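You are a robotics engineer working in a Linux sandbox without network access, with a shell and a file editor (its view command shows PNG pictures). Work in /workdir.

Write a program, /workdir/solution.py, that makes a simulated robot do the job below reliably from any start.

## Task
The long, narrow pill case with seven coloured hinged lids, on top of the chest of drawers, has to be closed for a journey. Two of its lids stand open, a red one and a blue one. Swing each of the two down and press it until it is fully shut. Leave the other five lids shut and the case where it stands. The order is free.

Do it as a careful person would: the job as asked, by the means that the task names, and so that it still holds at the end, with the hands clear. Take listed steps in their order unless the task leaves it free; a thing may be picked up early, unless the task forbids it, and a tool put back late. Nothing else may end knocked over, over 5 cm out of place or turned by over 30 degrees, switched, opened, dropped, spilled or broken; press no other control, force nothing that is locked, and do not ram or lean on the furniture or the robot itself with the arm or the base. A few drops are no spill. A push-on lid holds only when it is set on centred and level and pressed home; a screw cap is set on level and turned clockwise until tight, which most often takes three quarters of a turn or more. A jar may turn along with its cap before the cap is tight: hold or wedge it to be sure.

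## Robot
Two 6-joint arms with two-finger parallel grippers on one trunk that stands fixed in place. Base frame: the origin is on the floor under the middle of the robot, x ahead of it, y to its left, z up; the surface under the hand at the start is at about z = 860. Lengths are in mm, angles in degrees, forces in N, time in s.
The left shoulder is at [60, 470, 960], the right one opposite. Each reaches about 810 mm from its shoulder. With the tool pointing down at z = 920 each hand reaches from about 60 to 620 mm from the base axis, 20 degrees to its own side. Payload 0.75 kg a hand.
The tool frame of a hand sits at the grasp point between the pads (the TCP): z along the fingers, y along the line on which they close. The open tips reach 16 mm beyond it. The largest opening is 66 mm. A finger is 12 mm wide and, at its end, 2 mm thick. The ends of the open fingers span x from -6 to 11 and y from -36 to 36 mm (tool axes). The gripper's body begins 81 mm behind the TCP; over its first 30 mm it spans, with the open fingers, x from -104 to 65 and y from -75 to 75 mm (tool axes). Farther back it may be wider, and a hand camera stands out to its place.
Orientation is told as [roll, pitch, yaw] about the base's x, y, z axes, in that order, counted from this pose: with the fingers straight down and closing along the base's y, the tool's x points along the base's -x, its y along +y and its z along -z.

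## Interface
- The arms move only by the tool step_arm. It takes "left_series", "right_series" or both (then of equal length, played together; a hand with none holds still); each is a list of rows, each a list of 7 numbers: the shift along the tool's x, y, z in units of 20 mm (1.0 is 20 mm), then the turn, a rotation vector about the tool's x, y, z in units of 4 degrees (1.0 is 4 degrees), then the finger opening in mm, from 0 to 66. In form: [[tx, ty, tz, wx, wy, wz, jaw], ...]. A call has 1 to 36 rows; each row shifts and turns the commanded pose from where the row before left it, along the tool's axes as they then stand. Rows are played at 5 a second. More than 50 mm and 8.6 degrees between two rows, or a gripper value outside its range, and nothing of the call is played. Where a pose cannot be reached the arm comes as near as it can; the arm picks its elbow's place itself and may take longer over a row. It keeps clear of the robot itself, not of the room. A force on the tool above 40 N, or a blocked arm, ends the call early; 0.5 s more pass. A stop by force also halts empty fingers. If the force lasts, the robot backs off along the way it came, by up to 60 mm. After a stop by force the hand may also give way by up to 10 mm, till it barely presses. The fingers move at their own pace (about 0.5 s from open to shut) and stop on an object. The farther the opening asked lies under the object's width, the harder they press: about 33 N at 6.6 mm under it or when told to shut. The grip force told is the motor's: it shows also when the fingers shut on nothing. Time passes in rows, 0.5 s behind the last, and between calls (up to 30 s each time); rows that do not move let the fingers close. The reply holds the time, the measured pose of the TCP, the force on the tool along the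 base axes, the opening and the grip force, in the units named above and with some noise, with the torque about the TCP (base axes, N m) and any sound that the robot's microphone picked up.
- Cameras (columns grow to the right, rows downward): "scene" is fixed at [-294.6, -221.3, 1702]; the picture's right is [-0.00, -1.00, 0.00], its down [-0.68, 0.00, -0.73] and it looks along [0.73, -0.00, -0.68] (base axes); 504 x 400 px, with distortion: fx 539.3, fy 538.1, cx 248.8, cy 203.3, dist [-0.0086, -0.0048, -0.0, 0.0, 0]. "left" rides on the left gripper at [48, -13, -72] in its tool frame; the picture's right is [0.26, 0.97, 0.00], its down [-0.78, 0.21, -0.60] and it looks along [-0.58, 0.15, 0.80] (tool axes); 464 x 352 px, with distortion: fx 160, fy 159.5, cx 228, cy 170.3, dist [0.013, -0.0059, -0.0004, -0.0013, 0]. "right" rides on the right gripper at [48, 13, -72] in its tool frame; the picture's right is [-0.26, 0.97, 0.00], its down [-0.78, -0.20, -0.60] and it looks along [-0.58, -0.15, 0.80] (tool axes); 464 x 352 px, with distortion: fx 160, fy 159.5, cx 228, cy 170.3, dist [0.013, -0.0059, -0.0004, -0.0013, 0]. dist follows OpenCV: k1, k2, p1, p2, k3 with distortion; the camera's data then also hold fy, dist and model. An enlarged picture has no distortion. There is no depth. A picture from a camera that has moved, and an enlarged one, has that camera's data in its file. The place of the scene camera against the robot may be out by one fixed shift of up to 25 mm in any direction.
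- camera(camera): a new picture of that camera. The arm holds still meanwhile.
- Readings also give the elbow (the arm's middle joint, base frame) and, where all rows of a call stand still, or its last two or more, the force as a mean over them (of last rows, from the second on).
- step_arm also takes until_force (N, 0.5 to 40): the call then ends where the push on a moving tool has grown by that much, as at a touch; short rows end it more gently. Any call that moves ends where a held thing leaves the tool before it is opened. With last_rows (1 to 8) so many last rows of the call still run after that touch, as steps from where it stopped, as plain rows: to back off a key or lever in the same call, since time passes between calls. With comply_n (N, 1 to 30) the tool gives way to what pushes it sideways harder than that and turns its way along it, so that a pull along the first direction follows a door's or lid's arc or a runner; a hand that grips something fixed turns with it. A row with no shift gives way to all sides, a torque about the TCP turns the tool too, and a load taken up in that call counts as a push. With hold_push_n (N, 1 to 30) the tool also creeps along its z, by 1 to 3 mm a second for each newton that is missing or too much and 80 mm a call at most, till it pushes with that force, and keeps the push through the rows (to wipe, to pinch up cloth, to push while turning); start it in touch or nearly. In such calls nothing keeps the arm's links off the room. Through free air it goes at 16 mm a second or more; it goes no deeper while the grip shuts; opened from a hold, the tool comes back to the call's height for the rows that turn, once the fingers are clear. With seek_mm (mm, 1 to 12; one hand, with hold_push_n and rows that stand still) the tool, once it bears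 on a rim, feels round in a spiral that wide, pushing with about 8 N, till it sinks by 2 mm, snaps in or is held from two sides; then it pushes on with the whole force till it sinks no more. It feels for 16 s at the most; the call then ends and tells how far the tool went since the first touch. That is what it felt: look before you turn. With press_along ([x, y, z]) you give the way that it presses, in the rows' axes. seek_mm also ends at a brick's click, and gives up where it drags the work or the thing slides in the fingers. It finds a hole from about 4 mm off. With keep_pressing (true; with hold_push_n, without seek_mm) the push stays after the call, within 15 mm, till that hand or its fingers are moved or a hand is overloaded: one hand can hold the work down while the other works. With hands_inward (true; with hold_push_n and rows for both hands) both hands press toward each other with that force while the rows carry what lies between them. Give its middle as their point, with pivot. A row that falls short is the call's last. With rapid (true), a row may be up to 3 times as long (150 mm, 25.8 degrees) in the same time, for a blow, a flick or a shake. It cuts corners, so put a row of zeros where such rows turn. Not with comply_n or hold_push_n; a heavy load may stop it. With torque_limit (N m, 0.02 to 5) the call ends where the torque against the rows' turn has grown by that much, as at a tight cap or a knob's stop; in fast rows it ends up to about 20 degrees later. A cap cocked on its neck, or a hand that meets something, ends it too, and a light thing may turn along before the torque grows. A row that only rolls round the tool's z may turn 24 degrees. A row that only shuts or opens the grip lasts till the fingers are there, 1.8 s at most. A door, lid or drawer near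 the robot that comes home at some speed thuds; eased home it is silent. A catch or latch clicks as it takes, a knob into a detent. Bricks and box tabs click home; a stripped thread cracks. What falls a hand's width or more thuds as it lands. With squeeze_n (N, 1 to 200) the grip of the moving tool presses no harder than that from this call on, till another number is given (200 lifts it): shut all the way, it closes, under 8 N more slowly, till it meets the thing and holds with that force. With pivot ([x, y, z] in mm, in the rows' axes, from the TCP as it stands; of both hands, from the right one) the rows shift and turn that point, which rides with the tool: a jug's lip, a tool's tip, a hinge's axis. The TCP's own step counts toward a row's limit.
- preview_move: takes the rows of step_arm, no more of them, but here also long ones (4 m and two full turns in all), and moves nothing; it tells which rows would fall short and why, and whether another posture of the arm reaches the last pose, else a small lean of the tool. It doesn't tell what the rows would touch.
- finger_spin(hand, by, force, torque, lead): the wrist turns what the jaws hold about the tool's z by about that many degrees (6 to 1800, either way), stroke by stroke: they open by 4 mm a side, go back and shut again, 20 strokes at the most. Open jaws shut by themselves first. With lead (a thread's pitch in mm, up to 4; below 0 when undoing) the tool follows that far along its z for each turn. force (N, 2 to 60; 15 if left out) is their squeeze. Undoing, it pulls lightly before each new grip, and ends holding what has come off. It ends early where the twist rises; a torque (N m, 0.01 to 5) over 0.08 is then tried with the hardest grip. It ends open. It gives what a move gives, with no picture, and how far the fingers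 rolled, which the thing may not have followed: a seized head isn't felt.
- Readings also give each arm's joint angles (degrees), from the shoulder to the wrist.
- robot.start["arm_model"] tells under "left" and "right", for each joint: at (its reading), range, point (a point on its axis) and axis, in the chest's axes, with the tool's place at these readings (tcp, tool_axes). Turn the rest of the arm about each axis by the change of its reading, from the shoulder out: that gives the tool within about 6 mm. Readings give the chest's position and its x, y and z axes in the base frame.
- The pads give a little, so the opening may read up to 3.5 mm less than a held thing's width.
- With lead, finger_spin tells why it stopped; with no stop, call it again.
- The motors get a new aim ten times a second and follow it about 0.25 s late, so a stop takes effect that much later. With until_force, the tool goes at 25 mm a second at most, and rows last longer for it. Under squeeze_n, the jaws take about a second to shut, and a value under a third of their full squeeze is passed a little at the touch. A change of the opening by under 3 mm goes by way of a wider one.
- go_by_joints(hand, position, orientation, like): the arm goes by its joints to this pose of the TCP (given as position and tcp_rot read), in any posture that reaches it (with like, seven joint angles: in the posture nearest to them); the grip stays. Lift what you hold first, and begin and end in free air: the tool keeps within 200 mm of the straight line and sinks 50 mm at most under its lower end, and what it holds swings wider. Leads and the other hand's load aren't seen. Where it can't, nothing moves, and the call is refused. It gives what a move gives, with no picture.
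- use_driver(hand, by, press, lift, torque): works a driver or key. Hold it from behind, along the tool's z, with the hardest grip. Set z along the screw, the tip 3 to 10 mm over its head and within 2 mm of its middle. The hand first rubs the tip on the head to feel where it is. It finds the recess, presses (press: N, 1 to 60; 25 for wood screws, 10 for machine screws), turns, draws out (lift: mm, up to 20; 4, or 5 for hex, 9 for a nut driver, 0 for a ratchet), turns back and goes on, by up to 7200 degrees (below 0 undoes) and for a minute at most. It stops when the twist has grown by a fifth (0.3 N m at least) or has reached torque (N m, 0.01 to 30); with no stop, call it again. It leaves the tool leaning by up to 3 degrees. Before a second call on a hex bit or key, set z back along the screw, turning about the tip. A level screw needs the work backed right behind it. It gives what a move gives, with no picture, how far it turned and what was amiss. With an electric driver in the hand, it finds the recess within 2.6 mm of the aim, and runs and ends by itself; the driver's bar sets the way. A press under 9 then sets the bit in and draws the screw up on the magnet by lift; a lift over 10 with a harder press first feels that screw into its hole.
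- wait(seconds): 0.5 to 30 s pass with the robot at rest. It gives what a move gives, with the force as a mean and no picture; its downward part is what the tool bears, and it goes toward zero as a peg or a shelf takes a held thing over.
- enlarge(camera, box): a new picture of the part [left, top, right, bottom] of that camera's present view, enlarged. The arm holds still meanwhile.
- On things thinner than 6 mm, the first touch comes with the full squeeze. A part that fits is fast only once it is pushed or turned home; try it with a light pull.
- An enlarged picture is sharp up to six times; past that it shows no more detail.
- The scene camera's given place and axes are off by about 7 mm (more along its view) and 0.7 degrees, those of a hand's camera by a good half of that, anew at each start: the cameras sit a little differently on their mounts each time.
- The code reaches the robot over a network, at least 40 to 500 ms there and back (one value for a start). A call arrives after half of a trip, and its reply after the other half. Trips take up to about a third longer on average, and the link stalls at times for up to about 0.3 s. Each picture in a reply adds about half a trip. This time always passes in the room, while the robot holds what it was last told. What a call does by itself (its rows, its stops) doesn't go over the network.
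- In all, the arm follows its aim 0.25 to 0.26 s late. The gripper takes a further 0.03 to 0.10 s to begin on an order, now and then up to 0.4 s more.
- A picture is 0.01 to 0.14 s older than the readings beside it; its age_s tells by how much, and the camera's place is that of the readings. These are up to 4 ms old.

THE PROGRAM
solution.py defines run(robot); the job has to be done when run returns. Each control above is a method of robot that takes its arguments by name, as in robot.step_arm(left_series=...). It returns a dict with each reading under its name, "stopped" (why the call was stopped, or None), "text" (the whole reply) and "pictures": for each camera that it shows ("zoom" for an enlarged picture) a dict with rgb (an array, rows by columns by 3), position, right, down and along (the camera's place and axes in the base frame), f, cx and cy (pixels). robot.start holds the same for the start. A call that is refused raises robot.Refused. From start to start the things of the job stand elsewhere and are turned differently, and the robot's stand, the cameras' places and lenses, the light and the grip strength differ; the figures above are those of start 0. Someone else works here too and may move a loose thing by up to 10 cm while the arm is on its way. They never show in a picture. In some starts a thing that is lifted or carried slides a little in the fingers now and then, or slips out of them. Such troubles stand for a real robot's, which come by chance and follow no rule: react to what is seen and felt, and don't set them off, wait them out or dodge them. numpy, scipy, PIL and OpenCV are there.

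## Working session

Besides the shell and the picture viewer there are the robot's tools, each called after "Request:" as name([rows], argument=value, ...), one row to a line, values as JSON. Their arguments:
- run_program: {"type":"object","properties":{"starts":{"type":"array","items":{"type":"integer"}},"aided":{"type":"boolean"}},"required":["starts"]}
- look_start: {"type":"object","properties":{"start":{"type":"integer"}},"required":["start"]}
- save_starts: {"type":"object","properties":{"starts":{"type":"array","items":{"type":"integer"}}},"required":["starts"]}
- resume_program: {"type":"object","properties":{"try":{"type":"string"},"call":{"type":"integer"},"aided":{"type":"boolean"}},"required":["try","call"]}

Start 0 reads:
time: 0.0
left_position: [401.9, 591.7, 1012.7]
left_tcp_rot: [-0.7, 2.1, 0.0]
left_wrist_force: [0.1, 0.1, 0.5]
left_ft_torque: [0.01, 0.06, -0.03]
left_gripper_width: 66.0
left_grip_force: 0.0
left_joint angles: [-19.5, 2.8, 0.0, 95.7, -0.1, 83.7, -19.5]
left_elbow: [131.6, 492.5, 1253.3]
right_position: [364.9, -453.9, 1070.5]
right_tcp_rot: [0.0, 0.5, 0.1]
right_wrist_force: [-0.6, 0.6, 0.8]
right_ft_torque: [0.01, 0.05, 0.0]
right_gripper_width: 66.0
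right_grip_force: 0.1
right_joint angles: [3.0, -9.9, 0.0, 99.1, 0.0, 91.3, 2.9]
right_elbow: [67.0, -470.4, 1264.1]
chest position: [-0.1, 0.1, 960.0]
chest axes: [[1.0, 0.0, 0.0], [0.0, 1.0, 0.0], [0.0, 0.0, 1.0]]
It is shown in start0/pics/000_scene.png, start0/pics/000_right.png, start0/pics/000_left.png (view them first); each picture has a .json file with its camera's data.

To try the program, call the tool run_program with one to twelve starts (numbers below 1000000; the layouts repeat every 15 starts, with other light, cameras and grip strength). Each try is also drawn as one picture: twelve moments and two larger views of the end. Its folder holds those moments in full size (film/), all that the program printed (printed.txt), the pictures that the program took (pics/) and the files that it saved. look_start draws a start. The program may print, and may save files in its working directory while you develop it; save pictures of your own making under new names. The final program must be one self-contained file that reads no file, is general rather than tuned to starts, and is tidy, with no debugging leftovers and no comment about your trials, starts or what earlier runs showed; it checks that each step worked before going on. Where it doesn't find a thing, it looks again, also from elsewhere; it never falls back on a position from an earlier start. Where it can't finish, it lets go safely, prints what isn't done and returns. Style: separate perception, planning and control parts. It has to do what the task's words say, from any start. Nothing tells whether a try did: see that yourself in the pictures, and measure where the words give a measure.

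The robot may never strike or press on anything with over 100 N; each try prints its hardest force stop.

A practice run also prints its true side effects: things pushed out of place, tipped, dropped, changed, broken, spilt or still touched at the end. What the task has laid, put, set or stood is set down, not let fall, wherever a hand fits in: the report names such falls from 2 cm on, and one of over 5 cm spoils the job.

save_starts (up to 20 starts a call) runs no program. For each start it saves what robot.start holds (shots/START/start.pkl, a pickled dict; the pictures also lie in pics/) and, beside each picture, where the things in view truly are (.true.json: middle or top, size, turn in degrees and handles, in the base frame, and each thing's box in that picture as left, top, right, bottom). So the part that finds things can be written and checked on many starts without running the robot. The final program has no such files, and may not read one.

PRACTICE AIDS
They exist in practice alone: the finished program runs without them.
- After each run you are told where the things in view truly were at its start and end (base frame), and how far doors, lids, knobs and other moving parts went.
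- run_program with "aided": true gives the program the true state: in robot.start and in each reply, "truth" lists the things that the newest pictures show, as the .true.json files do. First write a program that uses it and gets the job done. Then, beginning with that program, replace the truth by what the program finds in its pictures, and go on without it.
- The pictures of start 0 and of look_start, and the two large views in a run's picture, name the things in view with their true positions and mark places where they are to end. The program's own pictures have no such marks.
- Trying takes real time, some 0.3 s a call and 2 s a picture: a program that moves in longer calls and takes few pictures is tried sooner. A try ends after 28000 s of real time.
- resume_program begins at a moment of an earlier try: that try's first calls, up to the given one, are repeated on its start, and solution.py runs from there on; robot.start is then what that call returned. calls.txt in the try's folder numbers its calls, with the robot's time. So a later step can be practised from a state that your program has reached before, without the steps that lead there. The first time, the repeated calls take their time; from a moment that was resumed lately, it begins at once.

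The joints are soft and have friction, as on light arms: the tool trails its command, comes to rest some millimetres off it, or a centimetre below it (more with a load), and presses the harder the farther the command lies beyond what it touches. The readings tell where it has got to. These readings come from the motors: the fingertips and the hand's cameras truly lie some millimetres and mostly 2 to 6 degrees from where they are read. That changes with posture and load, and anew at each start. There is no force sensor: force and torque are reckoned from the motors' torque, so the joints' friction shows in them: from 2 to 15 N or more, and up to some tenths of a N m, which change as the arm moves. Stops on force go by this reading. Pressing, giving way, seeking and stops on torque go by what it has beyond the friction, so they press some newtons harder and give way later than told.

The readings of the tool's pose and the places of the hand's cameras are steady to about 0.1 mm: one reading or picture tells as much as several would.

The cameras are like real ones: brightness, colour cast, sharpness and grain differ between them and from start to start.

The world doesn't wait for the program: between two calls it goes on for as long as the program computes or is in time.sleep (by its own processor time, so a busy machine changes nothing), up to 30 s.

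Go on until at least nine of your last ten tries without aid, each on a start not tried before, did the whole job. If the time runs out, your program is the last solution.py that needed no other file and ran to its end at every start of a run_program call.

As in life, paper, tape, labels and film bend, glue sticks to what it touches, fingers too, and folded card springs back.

```bash
cd /workdir; ls -laR . | head -50; cat start0/pics/*.json
```

```text
.:
total 16
drwxr-xr-x  4 agent agent 4096 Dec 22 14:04 .
drwxr-xr-x 22 root  root  4096 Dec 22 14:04 ..
drwxr-xr-x  2 agent agent 4096 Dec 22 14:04 pics
drwxr-xr-x  3 agent agent 4096 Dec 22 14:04 start0

./pics:
total 8
drwxr-xr-x 2 agent agent 4096 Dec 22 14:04 .
drwxr-xr-x 4 agent agent 4096 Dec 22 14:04 ..

./start0:
total 12
drwxr-xr-x 3 agent agent 4096 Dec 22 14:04 .
drwxr-xr-x 4 agent agent 4096 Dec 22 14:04 ..
drwxr-xr-x 2 agent agent 4096 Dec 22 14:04 pics

./start0/pics:
total 660
drwxr-xr-x 2 agent agent   4096 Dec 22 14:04 .
drwxr-xr-x 3 agent agent   4096 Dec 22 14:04 ..
-rw-r--r-- 1 agent agent    274 Jan  1  1970 000_left.json
-rw-r--r-- 1 agent agent 177843 Jan  1  1970 000_left.png
-rw-r--r-- 1 agent agent    278 Jan  1  1970 000_right.json
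-rw-r--r-- 1 agent agent 210905 Jan  1  1970 000_right.png
-rw-r--r-- 1 agent agent    268 Jan  1  1970 000_scene.json
-rw-r--r-- 1 agent agent 258649 Jan  1  1970 000_scene.png
{"position": [355.9, 579.2, 1086.1], "right": [-0.2558, 0.9667, -0.003], "down": [0.7965, 0.2125, 0.566], "along": [0.5478, 0.1424, -0.8244], "f": 160.0, "cx": 228.0, "cy": 170.3, "fy": 159.5, "dist": [0.013, -0.0059, -0.0004, -0.0013, 0], "model": "radial", "age_s": 0.095}{"position": [316.5, -441.8, 1142.5], "right": [0.2552, 0.9669, -0.0037], "down": [0.7807, -0.2037, 0.5908], "along": [0.5704, -0.1537, -0.8069], "f": 160.0, "cx": 228.0, "cy": 170.3, "fy": 159.5, "dist": [0.013, -0.0059, -0.0004, -0.0013, 0], "model": "radial", "age_s": 0.082}{"position": [-294.6, -221.3, 1702.0], "right": [-0.0025, -1.0, 0.0], "down": [-0.681, 0.0017, -0.7323], "along": [0.7323, -0.0018, -0.681], "f": 539.3, "cx": 248.8, "cy": 203.3, "fy": 538.1, "dist": [-0.0086, -0.0048, -0.0, 0.0, 0], "model": "radial", "age_s": 0.108}
```

View /workdir/start0/pics/000_scene.png

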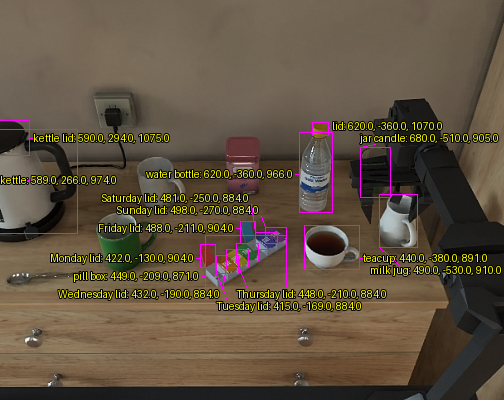

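View /workdir/start0/pics/000_right.png

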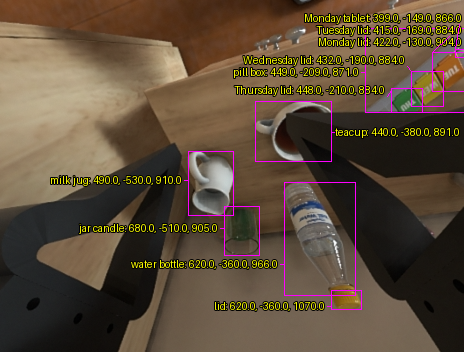

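View /workdir/start0/pics/000_left.png

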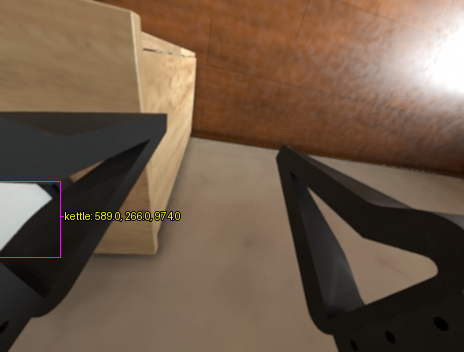

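Request:
save_starts(starts=[0,1,2,3,4,5,6,7,8,9,10,11,12,13,14,15,16,17,18,19])

```text
shots/0: start.pkl, pics/000_scene.true.json, pics/000_right.true.json, pics/000_left.true.json
shots/1: start.pkl, pics/000_scene.true.json, pics/000_right.true.json, pics/000_left.true.json
shots/2: start.pkl, pics/000_scene.true.json, pics/000_right.true.json, pics/000_left.true.json
shots/3: start.pkl, pics/000_scene.true.json, pics/000_right.true.json, pics/000_left.true.json
shots/4: start.pkl, pics/000_scene.true.json, pics/000_right.true.json, pics/000_left.true.json
shots/5: start.pkl, pics/000_scene.true.json, pics/000_right.true.json, pics/000_left.true.json
shots/6: start.pkl, pics/000_scene.true.json, pics/000_right.true.json, pics/000_left.true.json
shots/7: start.pkl, pics/000_scene.true.json, pics/000_right.true.json, pics/000_left.true.json
shots/8: start.pkl, pics/000_scene.true.json, pics/000_right.true.json, pics/000_left.true.json
shots/9: start.pkl, pics/000_scene.true.json, pics/000_right.true.json, pics/000_left.true.json
shots/10: start.pkl, pics/000_scene.true.json, pics/000_right.true.json, pics/000_left.true.json
shots/11: start.pkl, pics/000_scene.true.json, pics/000_right.true.json, pics/000_left.true.json
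shots/12: start.pkl, pics/000_scene.true.json, pics/000_right.true.json, pics/000_left.true.json
shots/13: start.pkl, pics/000_scene.true.json, pics/000_right.true.json, pics/000_left.true.json
start 14: the simulator could not run this start; take another
shots/15: start.pkl, pics/000_scene.true.json, pics/000_right.true.json, pics/000_left.true.json
shots/16: start.pkl, pics/000_scene.true.json, pics/000_right.true.json, pics/000_left.true.json
shots/17: start.pkl, pics/000_scene.true.json, pics/000_right.true.json, pics/000_left.true.json
shots/18: start.pkl, pics/000_scene.true.json, pics/000_right.true.json, pics/000_left.true.json
shots/19: start.pkl, pics/000_scene.true.json, pics/000_right.true.json, pics/000_left.true.json
```

```bash
cd /workdir; ls shots/0 shots/0/pics; cat shots/0/pics/000_scene.true.json; python3 -c "
import pickle
d=pickle.load(open('shots/0/start.pkl','rb'))
for k,v in d.items():
    if k=='pictures':
        for c,p in v.items(): print(c,{a:(b if a!='rgb' else b.shape) for a,b in p.items()})
    else: print(k,':',v)
"; python3 -V; python3 -c "import cv2,scipy,numpy;print(cv2.__version__,scipy.__version__,numpy.__version__)"; nproc; pip list 2>/dev/null
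```

```text
shots/0:
pics
start.pkl

shots/0/pics:
000_left.json
000_left.png
000_left.true.json
000_right.json
000_right.png
000_right.true.json
000_scene.json
000_scene.png
000_scene.true.json
{"time_s": 0.0, "things": [{"name": "Monday lid", "centre": [422.0, -130.0, 904.0], "handles": [[427.0, -126.0, 925.0]], "moves": "turns", "axis": [-0.63, 0.77, 0.0], "pivot": [416.0, -135.0, 883.0], "now": 110.0, "shut_open": [0.0, 125.0], "box": [200, 244, 215, 267]}, {"name": "Friday lid", "centre": [488.0, -211.0, 904.0], "handles": [[493.0, -206.0, 925.0]], "moves": "turns", "axis": [-0.63, 0.77, 0.0], "pivot": [482.0, -216.0, 883.0], "now": 110.0, "shut_open": [0.0, 125.0], "box": [240, 221, 255, 243]}, {"name": "teacup", "centre": [440.0, -380.0, 891.0], "size": [112.0, 86.0, 62.0], "yaw": -110.0, "tilt": 0, "foot_top_z": [860.0, 922.0], "handles": [[422.0, -429.0, 900.0]], "box": [304, 225, 359, 269]}, {"name": "milk jug", "centre": [490.0, -530.0, 910.0], "size": [115.0, 75.0, 100.0], "yaw": -170.0, "tilt": 0, "foot_top_z": [860.0, 960.0], "handles": [[437.0, -539.0, 924.0]], "box": [379, 194, 417, 247]}, {"name": "lid", "centre": [620.0, -360.0, 1070.0], "size": [32.0, 32.0, 13.0], "yaw": -90.0, "tilt": 0, "foot_top_z": [1063.0, 1076.0], "box": [312, 122, 328, 135]}, {"name": "Sunday lid", "centre": [498.0, -270.0, 884.0], "handles": [[481.0, -284.0, 883.0]], "moves": "turns", "axis": [-0.63, 0.77, 0.0], "pivot": [515.0, -256.0, 883.0], "now": -0.0, "shut_open": [0.0, 125.0], "box": [265, 227, 286, 243]}, {"name": "water bottle", "centre": [620.0, -360.0, 966.0], "size": [64.0, 64.0, 213.0], "yaw": -90.0, "tilt": 0, "foot_top_z": [860.0, 1073.0], "box": [299, 132, 332, 212]}, {"name": "Saturday lid", "centre": [481.0, -250.0, 884.0], "handles": [[464.0, -264.0, 883.0]],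 "moves": "turns", "axis": [-0.63, 0.77, 0.0], "pivot": [498.0, -236.0, 883.0], "now": -0.0, "shut_open": [0.0, 125.0], "box": [255, 232, 277, 249]}, {"name": "Thursday lid", "centre": [448.0, -210.0, 884.0], "handles": [[431.0, -224.0, 883.0]], "moves": "turns", "axis": [-0.63, 0.77, 0.0], "pivot": [465.0, -196.0, 883.0], "now": -0.0, "shut_open": [0.0, 125.0], "box": [236, 243, 258, 261]}, {"name": "pill box", "centre": [449.0, -209.0, 871.0], "size": [184.0, 42.0, 22.0], "yaw": -51.0, "tilt": 0, "foot_top_z": [860.0, 882.0], "box": [205, 235, 286, 287]}, {"name": "Wednesday lid", "centre": [432.0, -190.0, 884.0], "handles": [[415.0, -204.0, 883.0]], "moves": "turns", "axis": [-0.63, 0.77, 0.0], "pivot": [449.0, -176.0, 883.0], "now": -0.0, "shut_open": [0.0, 125.0], "box": [226, 249, 248, 267]}, {"name": "Tuesday lid", "centre": [415.0, -169.0, 884.0], "handles": [[398.0, -183.0, 883.0]], "moves": "turns", "axis": [-0.63, 0.77, 0.0], "pivot": [432.0, -155.0, 883.0], "now": -0.0, "shut_open": [0.0, 125.0], "box": [216, 255, 238, 273]}, {"name": "kettle lid", "centre": [590.0, 294.0, 1075.0], "handles": [[590.0, 311.0, 1098.0]], "moves": "turns", "axis": [1.0, -0.01, 0.0], "pivot": [589.0, 236.0, 1075.0], "now": -0.0, "shut_open": [0.0, 82.0], "box": [-13, 120, 29, 155]}, {"name": "jar candle", "centre": [680.0, -510.0, 905.0], "size": [80.0, 80.0, 90.0], "yaw": -100.0, "tilt": 0, "foot_top_z": [860.0, 950.0], "box": [360, 147, 390, 197]}, {"name": "Monday tablet", "centre": [399.0, -149.0, 866.0], "size": [10.0, 10.0, 4.0], "yaw": -42.0, "tilt": 0, "foot_top_z": [864.0, 868.0]}, {"name": "kettle", "centre": [589.0, 266.0, 974.0], "size": [219.0, 156.0, 196.0], "yaw": -90.0, "tilt": 0, "foot_top_z": [876.0, 1072.0], "handles": [[589.0, 173.0, 989.0]], "box": [-13, 129,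 77, 233]}]}stopped : None
text : time: 0.0
left_position: [401.9, 591.7, 1012.7]
left_tcp_rot: [-0.7, 2.1, 0.0]
left_wrist_force: [0.1, 0.1, 0.5]
left_ft_torque: [0.01, 0.06, -0.03]
left_gripper_width: 66.0
left_grip_force: 0.0
left_joint angles: [-19.5, 2.8, 0.0, 95.7, -0.1, 83.7, -19.5]
left_elbow: [131.6, 492.5, 1253.3]
right_position: [364.9, -453.9, 1070.5]
right_tcp_rot: [0.0, 0.5, 0.1]
right_wrist_force: [-0.6, 0.6, 0.8]
right_ft_torque: [0.01, 0.05, 0.0]
right_gripper_width: 66.0
right_grip_force: 0.1
right_joint angles: [3.0, -9.9, 0.0, 99.1, 0.0, 91.3, 2.9]
right_elbow: [67.0, -470.4, 1264.1]
chest position: [-0.1, 0.1, 960.0]
chest axes: [[1.0, 0.0, 0.0], [0.0, 1.0, 0.0], [0.0, 0.0, 1.0]]
time : 0.0
left_position : [401.9, 591.7, 1012.7]
left_tcp_rot : [-0.7, 2.1, 0.0]
left_wrist_force : [0.1, 0.1, 0.5]
left_ft_torque : [0.01, 0.06, -0.03]
left_gripper_width : 66.0
left_grip_force : 0.0
left_joint angles : [-19.5, 2.8, 0.0, 95.7, -0.1, 83.7, -19.5]
left_elbow : [131.6, 492.5, 1253.3]
right_position : [364.9, -453.9, 1070.5]
right_tcp_rot : [0.0, 0.5, 0.1]
right_wrist_force : [-0.6, 0.6, 0.8]
right_ft_torque : [0.01, 0.05, 0.0]
right_gripper_width : 66.0
right_grip_force : 0.1
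right_joint angles : [3.0, -9.9, 0.0, 99.1, 0.0, 91.3, 2.9]
right_elbow : [67.0, -470.4, 1264.1]
chest position : [-0.1, 0.1, 960.0]
chest axes : [[1.0, 0.0, 0.0], [0.0, 1.0, 0.0], [0.0, 0.0, 1.0]]
scene {'position': array([-294.6, -221.3, 1702. ]), 'right': array([-0.0025, -1.    ,  0.    ]), 'down': array([-0.681 ,  0.0017, -0.7323]), 'along': array([ 0.7323, -0.0018, -0.681 ]), 'f': 539.3, 'cx': 248.8, 'cy': 203.3, 'fy': 538.1, 'dist': array([-0.0086, -0.0048, -0.    ,  0.    ,  0.    ]), 'model': 'radial', 'age_s': 0.108, 'rgb': (400, 504, 3)}
right {'position': array([ 316.5, -441.8, 1142.5]), 'right': array([ 0.2552,  0.9669, -0.0037]), 'down': array([ 0.7807, -0.2037,  0.5908]), 'along': array([ 0.5704, -0.1537, -0.8069]), 'f': 160.0, 'cx': 228.0, 'cy': 170.3, 'fy': 159.5, 'dist': array([ 0.013 , -0.0059, -0.0004, -0.0013,  0.    ]), 'model': 'radial', 'age_s': 0.082, 'rgb': (352, 464, 3)}
left {'position': array([ 355.9,  579.2, 1086.1]), 'right': array([-0.2558,  0.9667, -0.003 ]), 'down': array([0.7965, 0.2125, 0.566 ]), 'along': array([ 0.5478,  0.1424, -0.8244]), 'f': 160.0, 'cx': 228.0, 'cy': 170.3, 'fy': 159.5, 'dist': array([ 0.013 , -0.0059, -0.0004, -0.0013,  0.    ]), 'model': 'radial', 'age_s': 0.095, 'rgb': (352, 464, 3)}
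arm_model : {'left': {'at': [-19.53, 2.79, 0.0, 95.71, -0.08, 83.7, -19.53], 'range': [[-175.0, 175.0], [-104.0, 70.0], [0.0, 0.0], [2.0, 178.0], [-175.0, 175.0], [-105.0, 126.0], [-175.0, 175.0]], 'point': [[60.0, 470.0, -48.1], [60.0, 470.0, 0.0], [60.0, 470.0, 0.0], [129.8, 494.8, 296.8], [316.2, 560.9, 267.2], [409.4, 593.9, 252.4], [405.6, 592.7, 147.7]], 'axis': [[0.0, 0.0, -1.0], [-0.3343, 0.9425, 0.0], [0.0, 0.0, 0.0], [-0.3343, 0.9425, 0.0], [-0.9321, -0.3306, 0.1478], [-0.3341, 0.9425, 0.0014], [0.0366, 0.0115, 0.9993]], 'slides': [False, False, False, False, False, False, False], 'tcp': [402.2, 591.7, 52.8], 'tool_axes': [[-0.9994, -0.0004, 0.0359], [-0.0008, 0.9999, -0.0114], [-0.0359, -0.0115, -0.9993]]}, 'right': {'at': [3.03, -9.9, 0.0, 99.06, 0.01, 91.34, 2.87], 'range': [[-175.0, 175.0], [-104.0, 70.0], [0.0, 0.0], [2.0, 178.0], [-175.0, 175.0], [-105.0, 126.0], [-175.0, 175.0]], 'point': [[60.0, -470.0, -48.0], [60.0, -470.0, 0.0], [60.0, -470.0, 0.0], [67.1, -469.6, 305.8], [266.8, -459.1, 308.7], [366.6, -453.8, 310.1], [365.7, -453.8, 205.4]], 'axis': [[0.0, 0.0, 1.0], [-0.0529, 0.9986, 0.0], [0.0, 0.0, 0.0], [-0.0529, 0.9986, 0.0], [0.9985, 0.0529, 0.0145], [-0.0529, 0.9986, 0.0001], [-0.0089, -0.0004, -1.0]], 'slides': [False, False, False, False, False, False, False], 'tcp': [364.9, -453.8, 110.4], 'tool_axes': [[-1.0, -0.002, 0.0081], [-0.002, 1.0, -0.0004], [-0.0081, -0.0004, -1.0]]}}
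Python 3.13.15
4.12.0 1.16.1 2.3.5
2
```

```bash
cd /workdir; python3 -c "
import pickle,numpy as np,cv2
ims=[]
for s in list(range(14))+[15,16]:
    d=pickle.load(open(f'shots/{s}/start.pkl','rb'))
    im=d['pictures']['scene']['rgb'][:,:,::-1].copy()
    cv2.putText(im,str(s),(10,30),0,1,(0,255,255),2)
    ims.append(im)
for k in range(2):
    cv2.imwrite(f'pics/m{k}.png',np.vstack([np.hstack(ims[k*8+i*4:k*8+i*4+4]) for i in range(2)]))
"
```

```text
(no output)
```

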